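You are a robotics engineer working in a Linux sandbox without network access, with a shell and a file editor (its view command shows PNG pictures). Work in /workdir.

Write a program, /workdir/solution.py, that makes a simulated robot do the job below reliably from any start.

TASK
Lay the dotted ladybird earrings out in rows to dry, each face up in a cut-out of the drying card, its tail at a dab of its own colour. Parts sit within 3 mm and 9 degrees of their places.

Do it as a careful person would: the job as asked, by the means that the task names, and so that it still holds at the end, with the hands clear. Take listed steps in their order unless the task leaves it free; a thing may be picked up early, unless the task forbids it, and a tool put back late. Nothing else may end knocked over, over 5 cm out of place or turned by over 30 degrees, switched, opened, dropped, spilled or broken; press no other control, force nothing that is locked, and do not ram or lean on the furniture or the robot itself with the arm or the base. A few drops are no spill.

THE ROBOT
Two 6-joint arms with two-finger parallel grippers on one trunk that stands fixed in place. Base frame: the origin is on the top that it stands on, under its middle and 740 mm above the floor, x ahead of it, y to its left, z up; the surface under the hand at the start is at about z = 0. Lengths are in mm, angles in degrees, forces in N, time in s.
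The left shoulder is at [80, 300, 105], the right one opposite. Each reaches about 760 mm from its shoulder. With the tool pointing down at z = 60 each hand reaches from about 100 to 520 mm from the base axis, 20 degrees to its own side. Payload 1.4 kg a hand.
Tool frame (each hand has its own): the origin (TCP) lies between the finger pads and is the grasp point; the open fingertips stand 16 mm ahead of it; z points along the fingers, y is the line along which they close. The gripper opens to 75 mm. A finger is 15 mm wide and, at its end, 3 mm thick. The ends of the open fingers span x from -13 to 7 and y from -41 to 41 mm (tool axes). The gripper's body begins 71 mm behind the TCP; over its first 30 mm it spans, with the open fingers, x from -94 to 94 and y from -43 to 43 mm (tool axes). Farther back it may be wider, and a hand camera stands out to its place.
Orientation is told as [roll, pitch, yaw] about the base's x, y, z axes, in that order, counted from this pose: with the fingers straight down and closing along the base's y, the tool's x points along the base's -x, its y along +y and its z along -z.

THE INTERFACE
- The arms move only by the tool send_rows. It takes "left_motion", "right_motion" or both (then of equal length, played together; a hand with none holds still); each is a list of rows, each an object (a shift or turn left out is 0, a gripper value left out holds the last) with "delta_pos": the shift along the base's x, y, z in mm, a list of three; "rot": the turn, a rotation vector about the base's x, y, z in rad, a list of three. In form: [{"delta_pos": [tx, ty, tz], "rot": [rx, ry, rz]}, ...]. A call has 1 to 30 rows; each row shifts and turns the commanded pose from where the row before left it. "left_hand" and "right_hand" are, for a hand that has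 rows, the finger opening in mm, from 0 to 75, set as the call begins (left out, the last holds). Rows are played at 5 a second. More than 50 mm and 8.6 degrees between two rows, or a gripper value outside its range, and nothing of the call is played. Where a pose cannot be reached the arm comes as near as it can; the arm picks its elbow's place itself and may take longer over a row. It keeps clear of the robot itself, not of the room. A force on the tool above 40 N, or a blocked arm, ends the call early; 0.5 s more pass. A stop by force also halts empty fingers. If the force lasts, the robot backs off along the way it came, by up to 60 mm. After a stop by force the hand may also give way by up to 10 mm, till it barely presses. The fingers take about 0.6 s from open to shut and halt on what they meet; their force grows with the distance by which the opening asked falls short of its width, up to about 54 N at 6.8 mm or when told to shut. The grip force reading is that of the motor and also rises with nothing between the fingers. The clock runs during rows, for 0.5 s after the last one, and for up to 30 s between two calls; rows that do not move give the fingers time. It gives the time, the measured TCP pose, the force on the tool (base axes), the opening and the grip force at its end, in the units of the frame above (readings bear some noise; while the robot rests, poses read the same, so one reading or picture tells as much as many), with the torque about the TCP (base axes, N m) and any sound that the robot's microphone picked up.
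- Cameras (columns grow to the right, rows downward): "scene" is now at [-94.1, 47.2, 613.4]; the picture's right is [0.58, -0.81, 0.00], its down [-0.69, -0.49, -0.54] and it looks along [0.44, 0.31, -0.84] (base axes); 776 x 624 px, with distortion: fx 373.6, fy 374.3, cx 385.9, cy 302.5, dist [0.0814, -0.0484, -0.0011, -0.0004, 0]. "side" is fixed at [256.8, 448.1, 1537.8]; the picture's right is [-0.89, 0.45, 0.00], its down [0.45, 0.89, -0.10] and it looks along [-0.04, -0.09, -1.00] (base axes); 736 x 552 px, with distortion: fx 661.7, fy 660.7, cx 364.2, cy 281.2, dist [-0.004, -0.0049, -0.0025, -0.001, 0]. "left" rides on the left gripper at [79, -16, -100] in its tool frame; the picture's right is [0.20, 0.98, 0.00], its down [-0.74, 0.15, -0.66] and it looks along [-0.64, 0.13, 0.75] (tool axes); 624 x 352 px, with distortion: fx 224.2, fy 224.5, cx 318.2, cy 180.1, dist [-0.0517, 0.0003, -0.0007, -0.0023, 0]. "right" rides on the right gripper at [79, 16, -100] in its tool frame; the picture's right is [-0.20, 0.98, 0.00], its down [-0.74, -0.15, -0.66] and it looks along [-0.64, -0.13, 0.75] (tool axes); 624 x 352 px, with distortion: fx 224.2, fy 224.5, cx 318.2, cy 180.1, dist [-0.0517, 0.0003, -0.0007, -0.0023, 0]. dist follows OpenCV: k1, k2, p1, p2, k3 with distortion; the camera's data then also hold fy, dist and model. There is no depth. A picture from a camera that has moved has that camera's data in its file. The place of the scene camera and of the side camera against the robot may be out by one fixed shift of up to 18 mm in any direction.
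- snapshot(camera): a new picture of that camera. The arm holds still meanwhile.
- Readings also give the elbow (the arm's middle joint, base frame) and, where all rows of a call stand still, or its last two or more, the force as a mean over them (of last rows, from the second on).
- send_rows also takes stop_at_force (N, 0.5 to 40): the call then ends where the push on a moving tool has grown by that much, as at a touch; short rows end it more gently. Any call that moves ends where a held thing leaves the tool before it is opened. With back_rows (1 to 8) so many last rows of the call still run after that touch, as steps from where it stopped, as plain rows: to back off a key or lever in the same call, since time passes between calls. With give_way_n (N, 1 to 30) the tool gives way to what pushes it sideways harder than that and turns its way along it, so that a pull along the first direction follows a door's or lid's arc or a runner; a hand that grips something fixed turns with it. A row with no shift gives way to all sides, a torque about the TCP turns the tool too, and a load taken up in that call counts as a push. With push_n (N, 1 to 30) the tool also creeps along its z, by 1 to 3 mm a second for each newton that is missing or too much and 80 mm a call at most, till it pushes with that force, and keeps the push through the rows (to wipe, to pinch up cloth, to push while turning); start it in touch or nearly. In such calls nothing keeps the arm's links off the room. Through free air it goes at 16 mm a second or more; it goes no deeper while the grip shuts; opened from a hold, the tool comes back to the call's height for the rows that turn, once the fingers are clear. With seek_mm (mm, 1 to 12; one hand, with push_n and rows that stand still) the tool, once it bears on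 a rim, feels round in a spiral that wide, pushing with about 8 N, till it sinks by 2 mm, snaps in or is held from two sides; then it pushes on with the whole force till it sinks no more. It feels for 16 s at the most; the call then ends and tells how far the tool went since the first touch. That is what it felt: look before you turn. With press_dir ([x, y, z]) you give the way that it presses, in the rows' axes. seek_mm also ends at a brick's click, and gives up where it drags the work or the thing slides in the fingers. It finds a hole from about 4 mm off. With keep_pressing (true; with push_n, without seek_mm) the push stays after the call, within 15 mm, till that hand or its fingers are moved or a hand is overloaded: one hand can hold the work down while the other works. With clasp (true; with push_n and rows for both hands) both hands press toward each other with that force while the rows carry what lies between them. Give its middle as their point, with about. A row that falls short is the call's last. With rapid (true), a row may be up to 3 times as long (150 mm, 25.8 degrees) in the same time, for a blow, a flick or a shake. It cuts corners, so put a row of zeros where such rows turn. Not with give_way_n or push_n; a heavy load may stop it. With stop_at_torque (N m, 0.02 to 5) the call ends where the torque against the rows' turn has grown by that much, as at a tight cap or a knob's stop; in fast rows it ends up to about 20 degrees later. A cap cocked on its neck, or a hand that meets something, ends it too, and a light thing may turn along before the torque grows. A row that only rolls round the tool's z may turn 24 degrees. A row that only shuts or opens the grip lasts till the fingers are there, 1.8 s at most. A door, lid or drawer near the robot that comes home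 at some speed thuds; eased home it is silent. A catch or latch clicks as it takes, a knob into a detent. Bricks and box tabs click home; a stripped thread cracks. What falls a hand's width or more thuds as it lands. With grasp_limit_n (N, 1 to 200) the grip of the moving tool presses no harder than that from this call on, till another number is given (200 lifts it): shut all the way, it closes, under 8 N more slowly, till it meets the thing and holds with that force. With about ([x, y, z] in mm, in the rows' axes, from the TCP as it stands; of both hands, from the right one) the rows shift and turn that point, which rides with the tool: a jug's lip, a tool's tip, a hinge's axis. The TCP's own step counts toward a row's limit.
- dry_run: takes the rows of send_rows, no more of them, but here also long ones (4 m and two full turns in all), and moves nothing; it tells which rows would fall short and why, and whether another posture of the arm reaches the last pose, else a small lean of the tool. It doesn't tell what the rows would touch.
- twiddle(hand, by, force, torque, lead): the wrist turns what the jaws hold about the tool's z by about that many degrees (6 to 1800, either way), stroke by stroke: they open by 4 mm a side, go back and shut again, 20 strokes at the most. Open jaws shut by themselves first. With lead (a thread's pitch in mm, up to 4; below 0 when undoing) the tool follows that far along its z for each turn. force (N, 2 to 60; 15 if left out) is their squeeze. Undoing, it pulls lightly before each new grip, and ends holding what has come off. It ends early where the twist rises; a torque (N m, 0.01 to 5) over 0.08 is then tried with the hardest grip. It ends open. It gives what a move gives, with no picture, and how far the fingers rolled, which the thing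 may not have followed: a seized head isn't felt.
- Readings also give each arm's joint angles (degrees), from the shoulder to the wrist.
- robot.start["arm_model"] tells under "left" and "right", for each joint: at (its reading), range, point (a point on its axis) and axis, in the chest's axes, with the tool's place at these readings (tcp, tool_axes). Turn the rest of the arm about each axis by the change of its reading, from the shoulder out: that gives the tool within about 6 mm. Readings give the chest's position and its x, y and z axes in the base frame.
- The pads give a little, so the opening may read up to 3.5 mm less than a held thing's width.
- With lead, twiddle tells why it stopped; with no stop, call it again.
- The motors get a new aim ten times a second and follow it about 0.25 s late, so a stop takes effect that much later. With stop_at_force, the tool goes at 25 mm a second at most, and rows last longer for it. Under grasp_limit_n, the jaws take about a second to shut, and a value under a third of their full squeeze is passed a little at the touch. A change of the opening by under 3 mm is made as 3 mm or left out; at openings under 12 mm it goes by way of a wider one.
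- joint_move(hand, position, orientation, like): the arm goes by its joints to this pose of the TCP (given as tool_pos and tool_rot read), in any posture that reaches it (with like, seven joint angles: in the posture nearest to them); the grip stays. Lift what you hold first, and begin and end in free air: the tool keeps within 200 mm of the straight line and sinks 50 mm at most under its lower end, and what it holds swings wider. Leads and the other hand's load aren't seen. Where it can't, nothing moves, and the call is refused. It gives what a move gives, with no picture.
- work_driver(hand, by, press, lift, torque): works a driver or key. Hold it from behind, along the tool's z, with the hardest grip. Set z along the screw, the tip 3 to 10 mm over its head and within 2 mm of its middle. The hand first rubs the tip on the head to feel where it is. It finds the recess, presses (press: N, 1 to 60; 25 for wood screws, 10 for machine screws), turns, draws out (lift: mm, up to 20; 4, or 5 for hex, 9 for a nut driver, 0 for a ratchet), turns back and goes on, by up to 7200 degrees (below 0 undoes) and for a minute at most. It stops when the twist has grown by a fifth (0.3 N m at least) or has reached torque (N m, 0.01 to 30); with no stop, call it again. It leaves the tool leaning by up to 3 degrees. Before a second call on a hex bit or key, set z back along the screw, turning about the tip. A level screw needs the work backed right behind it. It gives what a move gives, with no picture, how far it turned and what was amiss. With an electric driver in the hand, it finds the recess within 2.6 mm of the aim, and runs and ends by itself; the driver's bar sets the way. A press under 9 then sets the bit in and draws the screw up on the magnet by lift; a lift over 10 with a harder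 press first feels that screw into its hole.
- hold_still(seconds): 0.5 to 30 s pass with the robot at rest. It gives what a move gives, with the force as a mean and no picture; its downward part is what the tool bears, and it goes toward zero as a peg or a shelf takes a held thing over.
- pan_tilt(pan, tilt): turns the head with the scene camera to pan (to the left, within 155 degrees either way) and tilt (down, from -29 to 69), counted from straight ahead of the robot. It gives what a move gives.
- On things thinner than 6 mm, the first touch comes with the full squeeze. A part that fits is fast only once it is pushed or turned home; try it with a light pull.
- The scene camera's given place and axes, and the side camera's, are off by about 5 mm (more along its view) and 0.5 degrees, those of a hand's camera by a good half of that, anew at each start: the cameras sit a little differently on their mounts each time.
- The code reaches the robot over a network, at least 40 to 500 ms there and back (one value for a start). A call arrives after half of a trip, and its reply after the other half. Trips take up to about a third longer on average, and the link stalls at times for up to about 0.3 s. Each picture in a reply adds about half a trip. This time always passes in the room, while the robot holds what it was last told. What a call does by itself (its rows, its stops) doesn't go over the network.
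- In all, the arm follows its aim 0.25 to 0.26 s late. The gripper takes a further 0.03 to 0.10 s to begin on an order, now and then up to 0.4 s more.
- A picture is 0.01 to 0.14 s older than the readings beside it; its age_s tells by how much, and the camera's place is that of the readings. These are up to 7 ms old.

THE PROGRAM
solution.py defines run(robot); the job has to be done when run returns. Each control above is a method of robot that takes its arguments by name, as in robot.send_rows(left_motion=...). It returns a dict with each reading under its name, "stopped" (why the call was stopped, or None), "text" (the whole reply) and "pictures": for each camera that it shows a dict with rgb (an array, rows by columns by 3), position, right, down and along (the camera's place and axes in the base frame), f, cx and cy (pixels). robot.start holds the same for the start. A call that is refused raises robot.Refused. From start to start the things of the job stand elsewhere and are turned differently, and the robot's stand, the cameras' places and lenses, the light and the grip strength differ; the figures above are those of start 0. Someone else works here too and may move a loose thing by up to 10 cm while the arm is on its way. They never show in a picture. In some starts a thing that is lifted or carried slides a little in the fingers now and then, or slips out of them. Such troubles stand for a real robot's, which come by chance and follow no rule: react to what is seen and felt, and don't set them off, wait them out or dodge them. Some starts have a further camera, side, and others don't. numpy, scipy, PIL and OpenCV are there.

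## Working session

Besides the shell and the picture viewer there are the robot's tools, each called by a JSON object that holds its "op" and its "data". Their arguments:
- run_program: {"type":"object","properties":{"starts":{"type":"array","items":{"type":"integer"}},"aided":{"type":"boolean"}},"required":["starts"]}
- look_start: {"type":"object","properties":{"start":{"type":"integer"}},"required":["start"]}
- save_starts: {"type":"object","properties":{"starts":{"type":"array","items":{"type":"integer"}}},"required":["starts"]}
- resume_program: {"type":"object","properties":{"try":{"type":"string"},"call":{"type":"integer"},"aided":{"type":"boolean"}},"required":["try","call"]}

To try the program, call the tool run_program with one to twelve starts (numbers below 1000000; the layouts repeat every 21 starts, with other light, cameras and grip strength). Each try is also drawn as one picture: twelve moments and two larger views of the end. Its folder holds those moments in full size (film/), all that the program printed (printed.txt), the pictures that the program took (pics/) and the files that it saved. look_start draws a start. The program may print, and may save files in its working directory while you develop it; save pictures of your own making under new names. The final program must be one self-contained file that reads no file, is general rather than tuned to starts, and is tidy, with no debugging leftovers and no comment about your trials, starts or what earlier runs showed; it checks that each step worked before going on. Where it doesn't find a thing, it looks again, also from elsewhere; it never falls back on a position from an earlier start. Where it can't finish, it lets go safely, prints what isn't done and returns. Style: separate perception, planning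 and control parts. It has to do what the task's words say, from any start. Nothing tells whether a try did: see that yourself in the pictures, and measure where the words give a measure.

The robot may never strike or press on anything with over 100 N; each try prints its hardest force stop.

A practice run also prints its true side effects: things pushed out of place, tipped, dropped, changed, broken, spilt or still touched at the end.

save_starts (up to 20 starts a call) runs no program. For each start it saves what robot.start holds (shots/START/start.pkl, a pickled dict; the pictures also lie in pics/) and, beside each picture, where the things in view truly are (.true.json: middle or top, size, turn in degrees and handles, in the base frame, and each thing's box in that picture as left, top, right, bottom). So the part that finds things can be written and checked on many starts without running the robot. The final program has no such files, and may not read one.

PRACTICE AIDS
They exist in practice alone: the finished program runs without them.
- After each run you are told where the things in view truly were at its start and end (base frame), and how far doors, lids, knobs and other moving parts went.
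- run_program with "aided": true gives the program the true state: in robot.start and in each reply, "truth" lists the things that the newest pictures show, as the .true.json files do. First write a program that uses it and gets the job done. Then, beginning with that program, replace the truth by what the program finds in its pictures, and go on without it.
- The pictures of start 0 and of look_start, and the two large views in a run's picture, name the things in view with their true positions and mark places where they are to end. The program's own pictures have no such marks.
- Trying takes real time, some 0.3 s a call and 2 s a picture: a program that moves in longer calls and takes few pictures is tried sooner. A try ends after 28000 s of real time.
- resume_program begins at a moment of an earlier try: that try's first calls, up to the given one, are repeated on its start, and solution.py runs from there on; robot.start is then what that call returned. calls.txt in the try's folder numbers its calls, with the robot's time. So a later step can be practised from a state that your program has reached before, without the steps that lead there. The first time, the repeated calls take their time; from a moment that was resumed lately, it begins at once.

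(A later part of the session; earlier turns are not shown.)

View /workdir/dev/a.png

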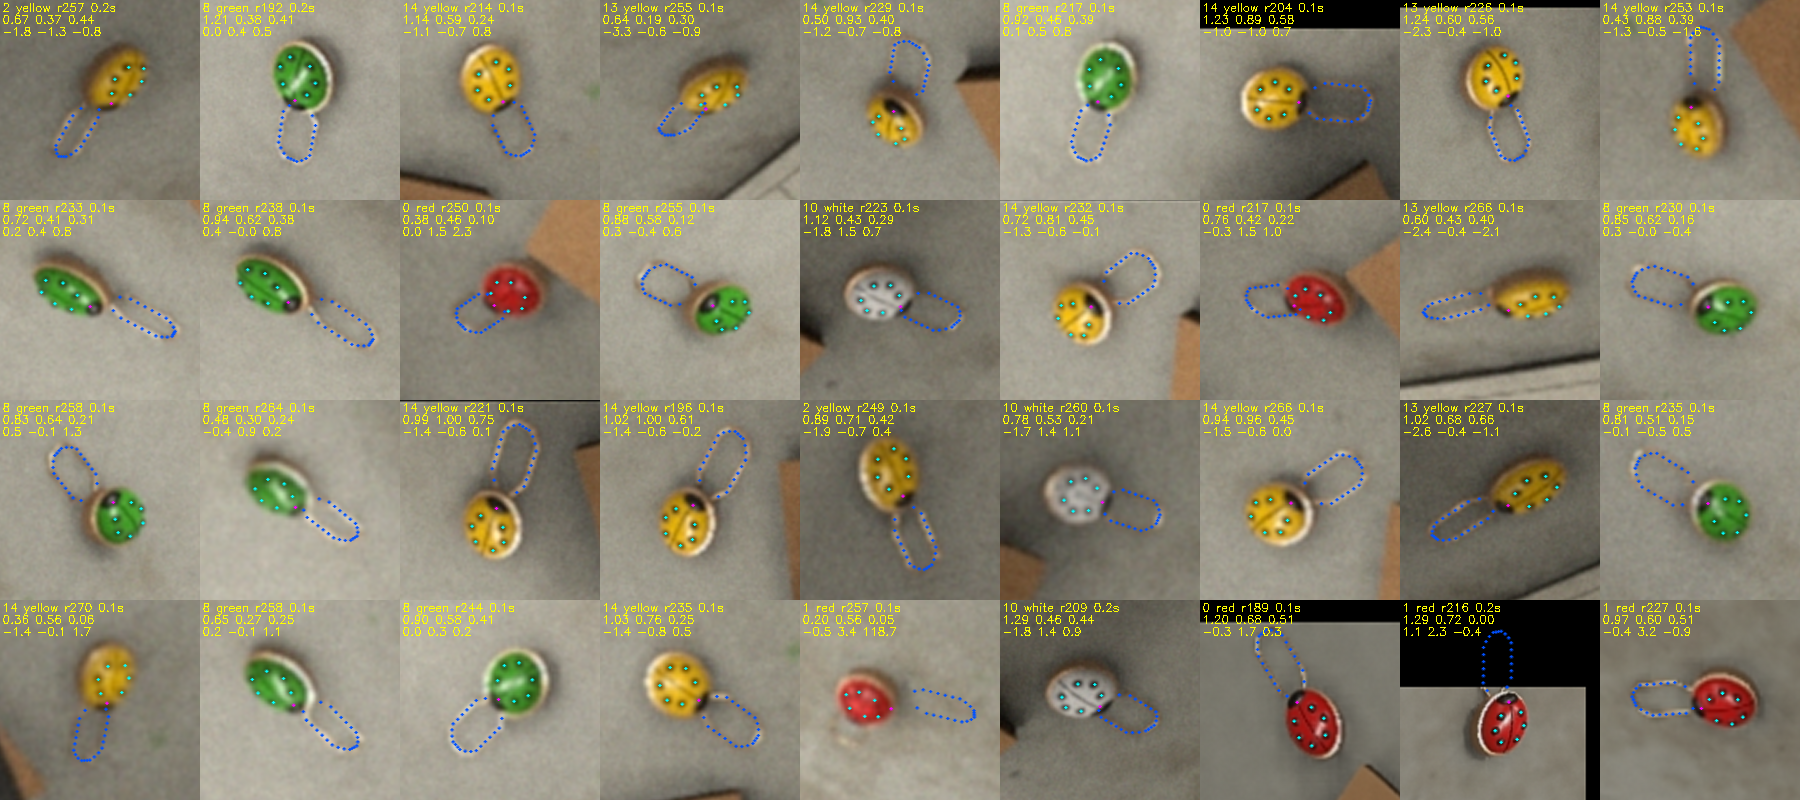

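```bash
cd /workdir; ls; ls src dev runs; wc -l src/*; cat src/00_head.py src/10_geometry.py
```

```text
dev
pics
runs
shots
solution.py
src
start0
dev:
a.png
cal_005_start15.pkl
cal_006_start15.pkl
e1.py
e10.py
e11.py
e12.py
e13.py
e14.py
e15.py
e2.pkl
e2.py
e3.py
e4.py
e5.py
e6.py
e7.py
e8.py
e9.py
exp_head.py
lib0.py
load.py
m0.png
m1.png
m2.png
m3.png
mont.py
summ.py
views.pkl

runs:
003_start15
004_start15
005_start15
006_start15

src:
00_head.py
10_geometry.py
20_card.py
30_earring.py
   14 src/00_head.py
  186 src/10_geometry.py
  188 src/20_card.py
  168 src/30_earring.py
  556 total
"""Lay the ladybird earrings into the cut-outs of the drying card.

Parts: geometry, perception, planning, control and the job that ties them together.
Lengths are in mm and angles in radians unless a name says otherwise.
"""
from dataclasses import dataclass, field

import cv2
import numpy as np
from scipy import ndimage
from scipy.optimize import least_squares
from scipy.spatial.transform import Rotation

rad = np.radians


# ======================================================================================
# Geometry: poses, cameras and the arm's kinematics
# ======================================================================================

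def axis_turn(axis, angle):
    """Rotation matrices about coordinate axis 0, 1 or 2; angle may be an array."""
    angle = np.asarray(angle, float)
    i, j = (axis + 1) % 3, (axis + 2) % 3
    m = np.zeros(angle.shape + (3, 3))
    m[..., axis, axis] = 1.0
    m[..., i, i] = m[..., j, j] = np.cos(angle)
    m[..., j, i] = np.sin(angle)
    m[..., i, j] = -np.sin(angle)
    return m


def pose(turn=np.eye(3), place=(0.0, 0.0, 0.0)):
    """4x4 poses from rotation matrices and positions (both may be batches)."""
    turn, place = np.asarray(turn, float), np.asarray(place, float)
    m = np.zeros(np.broadcast_shapes(turn.shape[:-2], place.shape[:-1]) + (4, 4))
    m[..., :3, :3], m[..., :3, 3], m[..., 3, 3] = turn, place, 1.0
    return m


def flat_pose(x, y, yaw, z=0.0):
    x, y, yaw, z = np.broadcast_arrays(x, y, yaw, z)
    return pose(axis_turn(2, yaw), np.stack([x, y, z], -1))


def step_pose(step):
    """The pose of a six-vector: shift, then rotation vector."""
    step = np.asarray(step, float)
    return pose(Rotation.from_rotvec(step[..., 3:]).as_matrix(), step[..., :3])


def pose_step(m):
    return np.concatenate([m[..., :3, 3], Rotation.from_matrix(m[..., :3, :3]).as_rotvec()], -1)


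def inverse(m):
    turn = np.swapaxes(m[..., :3, :3], -1, -2)
    return pose(turn, -(turn @ m[..., :3, 3:])[..., 0])


def apply(m, points):
    return points @ np.swapaxes(m[..., :3, :3], -1, -2) + m[..., None, :3, 3]


def raised(m, height):
    return pose(place=(0.0, 0.0, height)) @ m


def yaw_of(m):
    return np.arctan2(m[..., 1, 0], m[..., 0, 0])


def tilt_of(m):
    return np.arccos(np.clip(m[..., 2, 2], -1.0, 1.0))


def wrapped(angle):
    return (angle + np.pi) % (2 * np.pi) - np.pi


def apart(a, b):
    """Level distance between two poses."""
    return np.linalg.norm(a[..., :2, 3] - b[..., :2, 3], axis=-1)


def levelled(m, z):
    return flat_pose(m[0, 3], m[1, 3], yaw_of(m), z)


class Picture:
    """An image with its lens, the camera pose as read, and the best estimate of that pose."""

    def __init__(self, data):
        self.rgb = np.asarray(data["rgb"], np.float32)
        self.focal = np.array([data["f"], data.get("fy", data["f"])], float)
        self.centre = np.array([data["cx"], data["cy"]], float)
        self.dist = np.array(data.get("dist", np.zeros(5)), float)
        axes = np.array([data["right"], data["down"], data["along"]], float).T
        self.read_pose = pose(Rotation.from_matrix(axes).as_matrix(), data["position"])
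        self.pose = self.read_pose

    def pixels(self, points):
        """Pixels of points given in the camera's frame; far outside if they are not in front."""
        depth = np.maximum(points[..., 2], 1e-3)
        x, y = points[..., 0] / depth, points[..., 1] / depth
        k1, k2, p1, p2, k3 = self.dist
        r2 = x * x + y * y
        gain = 1 + r2 * (k1 + r2 * (k2 + r2 * k3))
        uv = np.stack([x * gain + 2 * p1 * x * y + p2 * (r2 + 2 * x * x),
                       y * gain + p1 * (r2 + 2 * y * y) + 2 * p2 * x * y], -1)
        widest = 1.35 * np.linalg.norm(self.centre / self.focal)
        return np.where((r2 < widest ** 2)[..., None], uv * self.focal + self.centre, -1e4)

    def project(self, points):
        return self.pixels(apply(inverse(self.pose), points))

    def inside(self, uv, margin=2):
        size = np.array(self.rgb.shape[1::-1])
        return np.all((uv >= margin) & (uv <= size - 1 - margin), -1)

    def rays(self, uv):
        """Directions in the camera's frame, with unit depth."""
        matrix = np.array([[self.focal[0], 0, self.centre[0]],
                           [0, self.focal[1], self.centre[1]], [0, 0, 1]])
        flat = cv2.undistortPointsIter(np.asarray(uv, float).reshape(-1, 1, 2), matrix, self.dist,
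                                       None, None, (cv2.TERM_CRITERIA_COUNT, 20, 0))
        return np.c_[flat.reshape(-1, 2), np.ones(len(flat))]

    def on_plane(self, uv, z):
        """Where the rays through these pixels meet the level plane at height z."""
        rays, origin = self.rays(uv) @ self.pose[:3, :3].T, self.pose[:3, 3]
        return origin + rays * ((z - origin[2]) / np.minimum(rays[:, 2], -1e-6))[:, None]


def sample(image, uv):
    """Bilinear samples of an image at pixels of any array shape."""
    flat = np.asarray(uv, np.float32).reshape(-1, 2)
    layers = image[None] if image.ndim == 2 else np.moveaxis(image, -1, 0)
    values = [ndimage.map_coordinates(layer, flat.T[::-1], order=1, mode="nearest")
              for layer in layers]
    return np.stack(values, -1).reshape(uv.shape[:-1] + image.shape[2:])


TOOL_DOWN = np.diag([-1.0, 1.0, -1.0])
WRIST_TO_TCP = np.array([44.3, 0.0, 166.2])
TIP_DEPTH = 16.0


class Kinematics:
    """One arm. Its joints: azimuth, shoulder, elbow, wrist pitch, wrist lean, tool roll."""

    SHOULDER, UPPER, FORE, BEND, WRIST = 20.0, 264.0, 252.24, np.arctan2(60.0, 245.0), 74.0

    def __init__(self, start, hand):
        model = start["arm_model"][hand]
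        self.base = np.array(model["point"][0][:2] + [round(start["chest position"][2])], float)
        limits = rad(np.array(model["range"], float)[[0, 1, 3, 4, 5, 6]])
        limits[0] = np.sort(limits[0] * np.sign(model["axis"][0][2]))
        limits[4] -= np.pi / 2
        self.low, self.high = limits.T

    def frames(self, q):
        """Poses of upper arm, forearm, wrist link and tool for joint angles q (may be a batch)."""
        q = np.asarray(q, float)

        def link(turn, length=0.0, offset=0.0):
            return pose(turn, (offset, 0.0, length))

        upper = (pose(axis_turn(2, q[..., 0]), self.base)
                 @ link(axis_turn(1, q[..., 1]), offset=self.SHOULDER))
        fore = upper @ link(axis_turn(1, q[..., 2] - self.BEND), self.UPPER)
        wrist = fore @ link(axis_turn(1, q[..., 3] + self.BEND), self.FORE)
        tool = (wrist @ link(axis_turn(0, q[..., 4]) @ axis_turn(2, q[..., 5]), self.WRIST)
                @ pose(place=WRIST_TO_TCP))
        return upper, fore, wrist, tool

    def tool(self, q):
        return self.frames(q)[3]

    def joints(self, tool):
        """Joint angles for tool poses, elbow up; NaN where a pose is out of reach."""
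        wrist = tool[..., :3, 3] - tool[..., :3, :3] @ WRIST_TO_TCP - self.base
        azimuth = np.arctan2(wrist[..., 1], wrist[..., 0])
        m = axis_turn(2, -azimuth) @ tool[..., :3, :3]
        pitch = np.arctan2(m[..., 0, 2], m[..., 2, 2]) % (2 * np.pi)
        out = np.hypot(wrist[..., 0], wrist[..., 1]) - self.SHOULDER - self.WRIST * np.sin(pitch)
        up = wrist[..., 2] - self.WRIST * np.cos(pitch)
        cosine = (out ** 2 + up ** 2 - self.UPPER ** 2 - self.FORE ** 2) / (2 * self.UPPER * self.FORE)
        bend = np.arccos(np.where(np.abs(cosine) <= 1, cosine, np.nan))
        shoulder = np.arctan2(out, up) - np.arctan2(self.FORE * np.sin(bend),
                                                    self.UPPER + self.FORE * np.cos(bend))
        elbow = bend + self.BEND
        return np.stack([azimuth, shoulder, elbow, pitch - shoulder - elbow,
                         -np.arcsin(np.clip(m[..., 1, 2], -1, 1)),
                         np.arctan2(m[..., 1, 0], m[..., 1, 1])], -1)

    def slack(self, q):
        """The least angle to a joint's end or to a stretched elbow; negative if out of reach."""
        room = np.minimum(q - self.low, self.high - q).min(-1)
        return np.nan_to_num(np.minimum(room, q[..., 2] - self.BEND - rad(12)), nan=-1.0)
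```

```bash
cd /workdir; cat src/20_card.py src/30_earring.py
```

```text
# ======================================================================================
# Perception: the card
# ======================================================================================
# Card frame: origin in the middle of its top face, x from the dabs toward the hooks, z up.

COLOURS = ("red", "yellow", "green", "white")
CARD_HALF = np.array([85.0, 155.0])
CARD_TOP = 10.0
SLOT_DEPTH = 3.0
SLOT_TAILS = np.array([(x, 36.0 * (3.5 - i), 0.0) for x in (25.0, -53.0) for i in range(8)])
SLOT_WIDE, SLOT_NARROW = (24.0, 10.05), (46.0, 7.05)     # where each part ends, its half width
DABS = SLOT_TAILS + (-7.3, 0.0, 0.5)


def card_edges():
    """Points on the card's edges, their normals toward the top face, and their slot (or -1)."""
    rows = []
    (step, wide), (end, narrow) = SLOT_WIDE, SLOT_NARROW
    for slot, (x, y, _) in enumerate(SLOT_TAILS):
        for side in (-1, 1):
            for part in (0.12, 0.37, 0.63, 0.88):
                rows.append((x + step * part, y + side * wide, 0, side, slot))
                rows.append((x + step + (end - step) * part, y + side * narrow, 0, side, slot))
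            for part in (0.25, 0.7):
                rows.append((x, y + side * part * wide, -1, 0, slot))
                rows.append((x + end, y + side * part * narrow, 1, 0, slot))
    for side in (-1, 1):
        rows += [(side * CARD_HALF[0], y, -side, 0, -1) for y in np.linspace(-149, 149, 50)]
        rows += [(x, side * CARD_HALF[1], 0, -side, -1) for x in np.linspace(-79, 79, 28)]
    rows = np.array(rows, float)
    zeros = np.zeros(len(rows))
    return np.c_[rows[:, :2], zeros], np.c_[rows[:, 2:4], zeros], rows[:, 4].astype(int)


EDGE_POINTS, EDGE_NORMALS, EDGE_SLOTS = card_edges()


def warmth(rgb):
    """Red over blue, from -1 to 1: high on the card, whatever its shade."""
    return (rgb[..., 0] - rgb[..., 2]) / (rgb[..., 0] + rgb[..., 2] + 12.0)


@dataclass
class CardFit:
    seen: np.ndarray          # the card's pose in the camera's frame
    weight: np.ndarray        # information matrix of a step_pose applied to that pose
    share: float              # share of the edge points in view that were found
    count: int


def find_edges(picture, image, seen, reach, keep):
    """The strongest rise within reach pixels across each of the kept edge points."""
    points, normals = EDGE_POINTS[keep], EDGE_NORMALS[keep]
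    at = picture.pixels(apply(seen, points))
    along = picture.pixels(apply(seen, points + np.cross(normals, (0, 0, 0.5)))) - at
    across = np.c_[along[:, 1], -along[:, 0]] / (np.linalg.norm(along, axis=1)[:, None] + 1e-9)
    outward = ((picture.pixels(apply(seen, points + 0.5 * normals)) - at) * across).sum(1)
    across *= np.sign(outward)[:, None]
    steps = np.arange(-reach - 1, reach + 1.01, 0.25)
    profile = sample(image, at[:, None] + steps[None, :, None] * across[:, None])
    rise = profile[:, 8:] - profile[:, :-8]
    best = rise.argmax(1)
    rows, peak = np.arange(len(best)), np.clip(best, 2, rise.shape[1] - 3)
    before, top, after = (rise[rows, peak + k] for k in (-2, 0, 2))
    shift = steps[peak + 4] + 0.25 * (before - after) / np.minimum(before - 2 * top + after, -1e-6)
    found = (best == peak) & (top > 3 + 0.12 * np.abs(profile).max(1)) & (np.abs(shift) < reach)
    return points[found], (at + shift[:, None] * across)[found], across[found]


def fit_card(picture, seen, hidden=None, reaches=(6, 4, 2.5, 2)):
    """Refine the card's pose in the camera's frame on its edges; None if too few are found."""
    image = cv2.GaussianBlur(picture.rgb[..., 0] - picture.rgb[..., 2], (0, 0), 0.6)
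    prior = np.diag([1 / 8.0] * 3 + [1 / rad(3)] * 3)
    for reach in reaches:
        points = apply(seen, EDGE_POINTS)
        keep = picture.inside(picture.pixels(points), reach + 2) & (points[:, 2] > 20)
        if hidden is not None:
            keep &= ~hidden(points)
        if keep.sum() < 40:
            return None
        points, edge, across = find_edges(picture, image, seen, reach, keep)
        if len(points) < 30:
            return None
        weights = np.ones(len(points))
        for _ in range(5):
            trials = seen @ step_pose(np.vstack([np.zeros(6), np.diag([1e-2] * 3 + [1e-4] * 3)]))
            errors = ((picture.pixels(apply(trials, points)) - edge) * across).sum(-1)
            jacobian = ((errors[1:] - errors[0]).T / ([1e-2] * 3 + [1e-4] * 3))
            weights = 1 / (1 + (errors[0] / (reach / 6)) ** 2)
            weight = (jacobian.T * weights) @ jacobian
            seen = seen @ step_pose(-np.linalg.solve(weight + prior ** 2, (jacobian.T * weights) @ errors[0]))
    count = int((np.abs(errors[0]) < 0.7).sum())
    return CardFit(seen, weight, count / keep.sum(), count)


def top_view(picture, corner, shape, scale, z):
    """The picture laid on a level plane: pixel (row, column) is at corner + scale * (column, row)."""
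    rows, columns = np.indices(shape)
    points = np.stack([corner[0] + scale * columns, corner[1] + scale * rows, np.full(shape, z)], -1)
    uv = picture.project(points).astype(np.float32)
    return cv2.remap(picture.rgb, uv[..., 0], uv[..., 1], cv2.INTER_LINEAR), picture.inside(uv)


def card_template(scale, size):
    """What the card adds to card_clues, as weights; the middle of the image is its middle."""
    x, y = (np.indices((size, size))[::-1] - (size - 1) / 2) * scale

    def box(x0, x1, y0, half):
        return (x > x0) & (x < x1) & (np.abs(y - y0) < half)

    face = box(-CARD_HALF[0], CARD_HALF[0], 0, CARD_HALF[1])
    border = box(-CARD_HALF[0] - 12, CARD_HALF[0] + 12, 0, CARD_HALF[1] + 12) & ~face
    slots, dabs = np.zeros_like(face), np.zeros_like(face)
    for (tail, middle, _), dab in zip(SLOT_TAILS, DABS):
        for end, half in (SLOT_WIDE, SLOT_NARROW):
            slots |= box(tail, tail + end, middle, half)
        dabs |= np.hypot(x - dab[0], y - dab[1]) < 5
    top = face & ~slots & ~dabs
    return np.dstack([0.4 * top - 1.0 * border, 0.4 * top - 1.0 * slots, 3.0 * dabs - 0.1 * top]).astype(np.float32)


def card_clues(view, valid, neutral, scale):
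    """Per pixel of a top view: how brown it is, how much lighter than its surroundings, how dab-like."""
    view = view / neutral * 128
    brown = np.clip((warmth(view) - 0.12) / 0.15, 0, 1) * (view[..., 1] > view[..., 2])
    light = np.log(view[..., 0] + 8)
    lighter = np.clip((light - cv2.GaussianBlur(light, (0, 0), 14 / scale)) / 0.25, -1, 1)
    hue = view / (view.sum(-1, keepdims=True) + 24)
    card_hue = np.median(hue[brown > 0.9], 0) if (brown > 0.9).any() else hue.mean((0, 1))
    odd = np.clip(np.linalg.norm(hue - card_hue, axis=-1) / 0.15, 0, 1) * (view.max(-1) > 50)
    among_brown = np.clip(2 * cv2.GaussianBlur(brown, (0, 0), 12 / scale) - 0.5, 0, 1)
    return (np.dstack([brown, lighter * among_brown, odd * among_brown]) * valid[..., None]).astype(np.float32)


def search_card(picture, neutral, middle, half, yaws):
    """The card's pose that best explains the picture, within half of middle and among yaws."""
    scale, size = 2.5, 153
    corner = np.asarray(middle) - half - scale * (size - 1) / 2
    shape = tuple((2 * np.asarray(half)[::-1] / scale).astype(int) + size)
    clues = card_clues(*top_view(picture, corner, shape, scale, CARD_TOP), neutral, scale)
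    template, best = card_template(scale, size), (-np.inf, None)
    for yaw in yaws:
        turn = cv2.getRotationMatrix2D(((size - 1) / 2,) * 2, -np.degrees(yaw), 1.0)
        scores = cv2.matchTemplate(clues, cv2.warpAffine(template, turn, (size, size)), cv2.TM_CCORR)
        _, score, _, at = cv2.minMaxLoc(scores)
        if score > best[0]:
            best = (score, flat_pose(*(np.asarray(middle) - half + scale * np.array(at)), yaw, CARD_TOP))
    return best[1]


DAB_TINTS = np.array([(0.1, -1.0, -1.0), (0.32, 0.36, -0.6), (-0.75, 0.1, -0.77), (0.38, 0.62, 0.93)])


def read_dabs(picture, seen, hidden=None):
    """Each dab's index in COLOURS, judged against the card beside it; -1 where it can't be told."""
    ring = 2.2 * axis_turn(2, np.arange(6) * np.pi / 3)[:, :, 0]
    offsets = np.vstack([ring, [(0, 0, 0), (0, 12, 0), (0, -12, 0), (-9, 0, 0)]])
    points = apply(seen, (DABS[:, None] + offsets).reshape(-1, 3))
    uv = picture.pixels(points)
    clear = picture.inside(uv) & (True if hidden is None else ~hidden(points))
    colours = sample(picture.rgb, uv).reshape(len(DABS), -1, 3)
    tint = np.log((np.median(colours[:, :7], 1) + 4) / (np.median(colours[:, 7:], 1) + 4))
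    misses = np.linalg.norm(tint[:, None] - DAB_TINTS, axis=-1)
    sure = clear.reshape(len(DABS), -1).all(1) & (misses.min(1) < 0.65 * np.linalg.norm(tint, axis=1))
    return np.where(sure, misses.argmin(1), -1)


def dab_votes(picture, seen, dabs, hidden=None):
    """How many dabs show the colour known for them, less twice those that show another."""
    read = read_dabs(picture, seen, hidden)
    both = (read >= 0) & (dabs >= 0)
    return int((read == dabs)[both].sum() - 2 * (read != dabs)[both].sum())


def settle_card(picture, seen, dabs, hidden=None):
    """Fit the card from a rough pose that may be out by whole cut-outs."""
    reaches = (10, 8, 6, 4, 2.5, 2)
    first = fit_card(picture, seen, hidden, reaches)
    if first is None:
        return None
    shifts = [(78.0 * row, 36.0 * column, 0.0) for row in (-1, 0, 1) for column in range(-4, 5)]
    poses = [first.seen @ pose(place=shift) for shift in shifts]
    poses.sort(key=lambda m: -dab_votes(picture, m, dabs, hidden))
    fits = [fit for fit in (fit_card(picture, m, hidden, reaches[2:]) for m in poses[:4]) if fit]
    return max(fits, default=None,
               key=lambda fit: fit.share + 0.02 * dab_votes(picture, fit.seen, dabs, hidden))


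# ======================================================================================
# Perception: the earrings
# ======================================================================================
# Earring frame: origin in the middle of the body's underside, x toward the hook, z up.

BODY_HALF = np.array([11.0, 9.0])
DOME_MIDDLE, DOME_HALF = np.array([0.0, 0.0, 4.5]), np.array([10.2, 8.3, 5.0])
DOTS = np.array([(x, side * y, z) for x, y, z in ((-5.3, 2.9, 8.8), (-1.0, 5.2, 8.6), (3.7, 3.6, 8.9))
                 for side in (-1, 1)])
HEAD = np.array([7.8, 0.0, 7.5])
HOOK_CORNERS = np.array([(11.0, 2.2), (15.5, 5.2), (28.5, 5.2), (32.2, 2.0)])
HOOK_HEIGHT = 1.0


def hook_points(corners, height):
    """Points along the wire loop."""
    parts = ((0, (0.5,)), (1, np.linspace(0.05, 0.95, 6)), (2, (0.3, 0.7)))
    half = [corners[i] + part * (corners[i + 1] - corners[i]) for i, along in parts for part in along]
    half += [corners[3] * (1, part) for part in (0.25, 0.75)]
    return np.array([(x, side * y, height) for x, y in half for side in (-1, 1)])


HOOK = hook_points(HOOK_CORNERS, HOOK_HEIGHT)
DOME_FIELD = np.array([(-8.2, 0, 7.2), (-1.5, 2.0, 9.3), (-1.5, -2.0, 9.3), (-4.5, 6.0, 6.8),
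                       (-4.5, -6.0, 6.8), (2.5, 6.8, 6.8), (2.5, -6.8, 6.8)])


def disk(radius):
    size = 2 * max(1, int(round(radius))) + 1
    return cv2.getStructuringElement(cv2.MORPH_ELLIPSE, (size, size))


def behind_dome(points, eye):
    """Whether the dome stands between the eye and these points (earring frame)."""
    start, way = (points - DOME_MIDDLE) / DOME_HALF, (eye[..., None, :] - points) / DOME_HALF
    nearest = np.maximum(-(start * way).sum(-1) / (way * way).sum(-1), 0)
    return np.linalg.norm(start + nearest[..., None] * way, axis=-1) < 0.98


@dataclass
class EarringFit:
    seen: np.ndarray          # the earring's pose in the camera's frame
    dots: float               # how clearly its dots, head and hook show, each from 0 to about 1
    head: float
    hook: float
    colour: int

    @property
    def sure(self):
        return self.dots > 0.35 and self.head > 0.35 and self.hook > 0.2


class EarringView:
    """The part of a picture round one earring, as evidence for its dots, head and hook."""

    ZOOM = 3

    def __init__(self, picture, seen, neutral, hidden=None):
        self.picture, self.neutral, self.hidden = picture, neutral, hidden
        middle = apply(seen, DOME_MIDDLE[None])
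        self.scale = self.ZOOM * picture.focal[0] / middle[0, 2]
        reach = int(55 * self.scale / self.ZOOM)
        at = np.clip(picture.pixels(middle)[0], 0, np.array(picture.rgb.shape[1::-1]) - 1).astype(int)
        self.corner = np.maximum(at - reach, 0)
        crop = picture.rgb[self.corner[1]:at[1] + reach, self.corner[0]:at[0] + reach]
        crop = cv2.resize(crop, None, fx=self.ZOOM, fy=self.ZOOM, interpolation=cv2.INTER_CUBIC)
        self.rgb = np.maximum(crop, 0)
        value = cv2.morphologyEx(self.rgb.max(-1), cv2.MORPH_OPEN, disk(0.6 * self.scale))
        filled = cv2.morphologyEx(value, cv2.MORPH_CLOSE, disk(2.1 * self.scale))
        self.spots = np.minimum(1 - (value + 2) / (filled + 2), 0.5) / 0.4
        self.value = cv2.GaussianBlur(value, (0, 0), 0.9 * self.scale)
        gold = 2 * np.log(self.rgb[..., 0] + 12) - np.log(self.rgb[..., 2] + 12)
        gold = cv2.GaussianBlur(gold, (0, 0), 0.25 * self.scale)
        self.wire = np.tanh(cv2.morphologyEx(gold, cv2.MORPH_TOPHAT, disk(1.3 * self.scale)) / 0.35)
        self.blur(1.0)

    def blur(self, width):
        """Set how far, in mm, the evidence spreads."""
        def spread(image, size):
            inner = cv2.GaussianBlur(image, (0, 0), width * self.scale)
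            return inner * np.hypot(1, width / size) ** (1 + (size > 0.6))
        self.spot_map, self.wire_map = spread(self.spots, 1.1), spread(self.wire, 0.5)

    def look_up(self, image, seen, points):
        uv = (self.picture.pixels(apply(seen, points)) - self.corner + 0.5) * self.ZOOM - 0.5
        uv = uv.reshape(-1, len(points), 2).astype(np.float32)
        return cv2.remap(image, uv[..., 0], uv[..., 1], cv2.INTER_LINEAR)

    def in_view(self, seen, points):
        """Which of these points the camera can see, for each pose."""
        where = apply(seen, points)
        clear = self.picture.inside(self.picture.pixels(where))
        clear &= ~behind_dome(points + (0, 0, 0.4), inverse(seen)[..., :3, 3])
        return clear if self.hidden is None else clear & ~self.hidden(where)

    def evidence(self, seen, clear=None):
        """How clearly dots, head and hook show at each of these poses."""
        clear = clear or (self.in_view(seen, DOTS), self.in_view(seen, HOOK))
        dome = np.median(self.look_up(self.value, seen, DOME_FIELD), -1)
        head = 1 - self.look_up(self.value, seen, HEAD[None])[:, 0] / (dome + 5)
        dots = (self.look_up(self.spot_map, seen, DOTS) * clear[0]).sum(-1) / np.maximum(clear[0].sum(-1), 4)
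        hook = (self.look_up(self.wire_map, seen, HOOK) * clear[1]).sum(-1) / np.maximum(clear[1].sum(-1), 10)
        return dots, np.clip(head, 0, 0.6) / 0.6, hook

    def score(self, seen, clear=None):
        dots, head, hook = self.evidence(seen, clear)
        return dots + 0.3 * head + 0.8 * hook

    def search(self, seen, reach, yaws):
        """The best poses, with unlike yaws, among shifts up to reach in the earring's own plane."""
        self.blur(0.8)
        steps = np.arange(-reach, reach + 0.1, 1.0)
        x, y = (grid.ravel() for grid in np.meshgrid(steps, steps))
        found = []
        for yaw in yaws:
            turned = seen @ flat_pose(0, 0, yaw)
            poses = seen @ flat_pose(x, y, yaw)
            scores = self.score(poses, (self.in_view(turned, DOTS), self.in_view(turned, HOOK)))
            found.append((scores.max(), yaw, poses[scores.argmax()]))
        best = []
        for _, yaw, m in sorted(found, key=lambda entry: -entry[0]):
            if all(abs(wrapped(yaw - other)) > rad(20) for other, _ in best):
                best.append((yaw, m))
        return [m for _, m in best[:3]]

    def refine(self, seen, spread):
        """Climb to the best pose; spread says how freely each of its six numbers may change."""
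        self.blur(0.5)
        rng, spread = np.random.default_rng(0), np.asarray(spread, float)
        clear = (self.in_view(seen, DOTS), self.in_view(seen, HOOK))
        mean = np.zeros(6)
        cover = np.diag(np.minimum(spread, [1.0] * 3 + [rad(4)] * 3) ** 2)
        for _ in range(14):
            steps = rng.multivariate_normal(mean, cover, 400)
            scores = self.score(seen @ step_pose(steps), clear)
            scores -= 0.004 * ((steps / np.maximum(spread, 1e-6)) ** 2).sum(1)
            best = steps[np.argsort(-scores)[:50]]
            cover = (best - mean).T @ (best - mean) / len(best)
            mean = best.mean(0)
        return self.judge(seen @ step_pose(mean))

    def judge(self, seen):
        dots, head, hook = (float(part[0]) for part in self.evidence(seen[None]))
        clear = self.in_view(seen, DOME_FIELD)
        field = self.look_up(self.rgb, seen, DOME_FIELD)[0]
        colour = colour_of(np.median(field[clear] if clear.any() else field, 0) / self.neutral)
        return EarringFit(seen, dots, head, hook, colour)


def colour_of(rgb):
    """The index in COLOURS of a white-balanced colour."""
    hues = np.array([(1.0, 0.2, 0.2), (1.0, 0.76, 0.18), (0.42, 1.0, 0.28), (1.0, 1.0, 1.0)])
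    return int(np.linalg.norm(hues - rgb / max(rgb.max(), 1e-6), axis=1).argmin())


LYING = (5.0, 5.0, 0.0, 0.0, 0.0, rad(20))


def fit_lying(picture, guess, neutral, hidden=None, reach=5, yaws=rad(np.arange(0, 360, 5))):
    """Fit an earring that lies flat near guess, a level pose in the base frame."""
    seen = inverse(picture.pose) @ guess
    if not picture.inside(picture.pixels(apply(seen, DOME_MIDDLE[None])), 8)[0]:
        return None
    view = EarringView(picture, seen, neutral, hidden)
    fits = [view.refine(start, LYING) for start in view.search(seen, reach, yaws)]
    return max(fits, key=lambda fit: fit.dots + 0.3 * fit.head + 0.8 * fit.hook)
```

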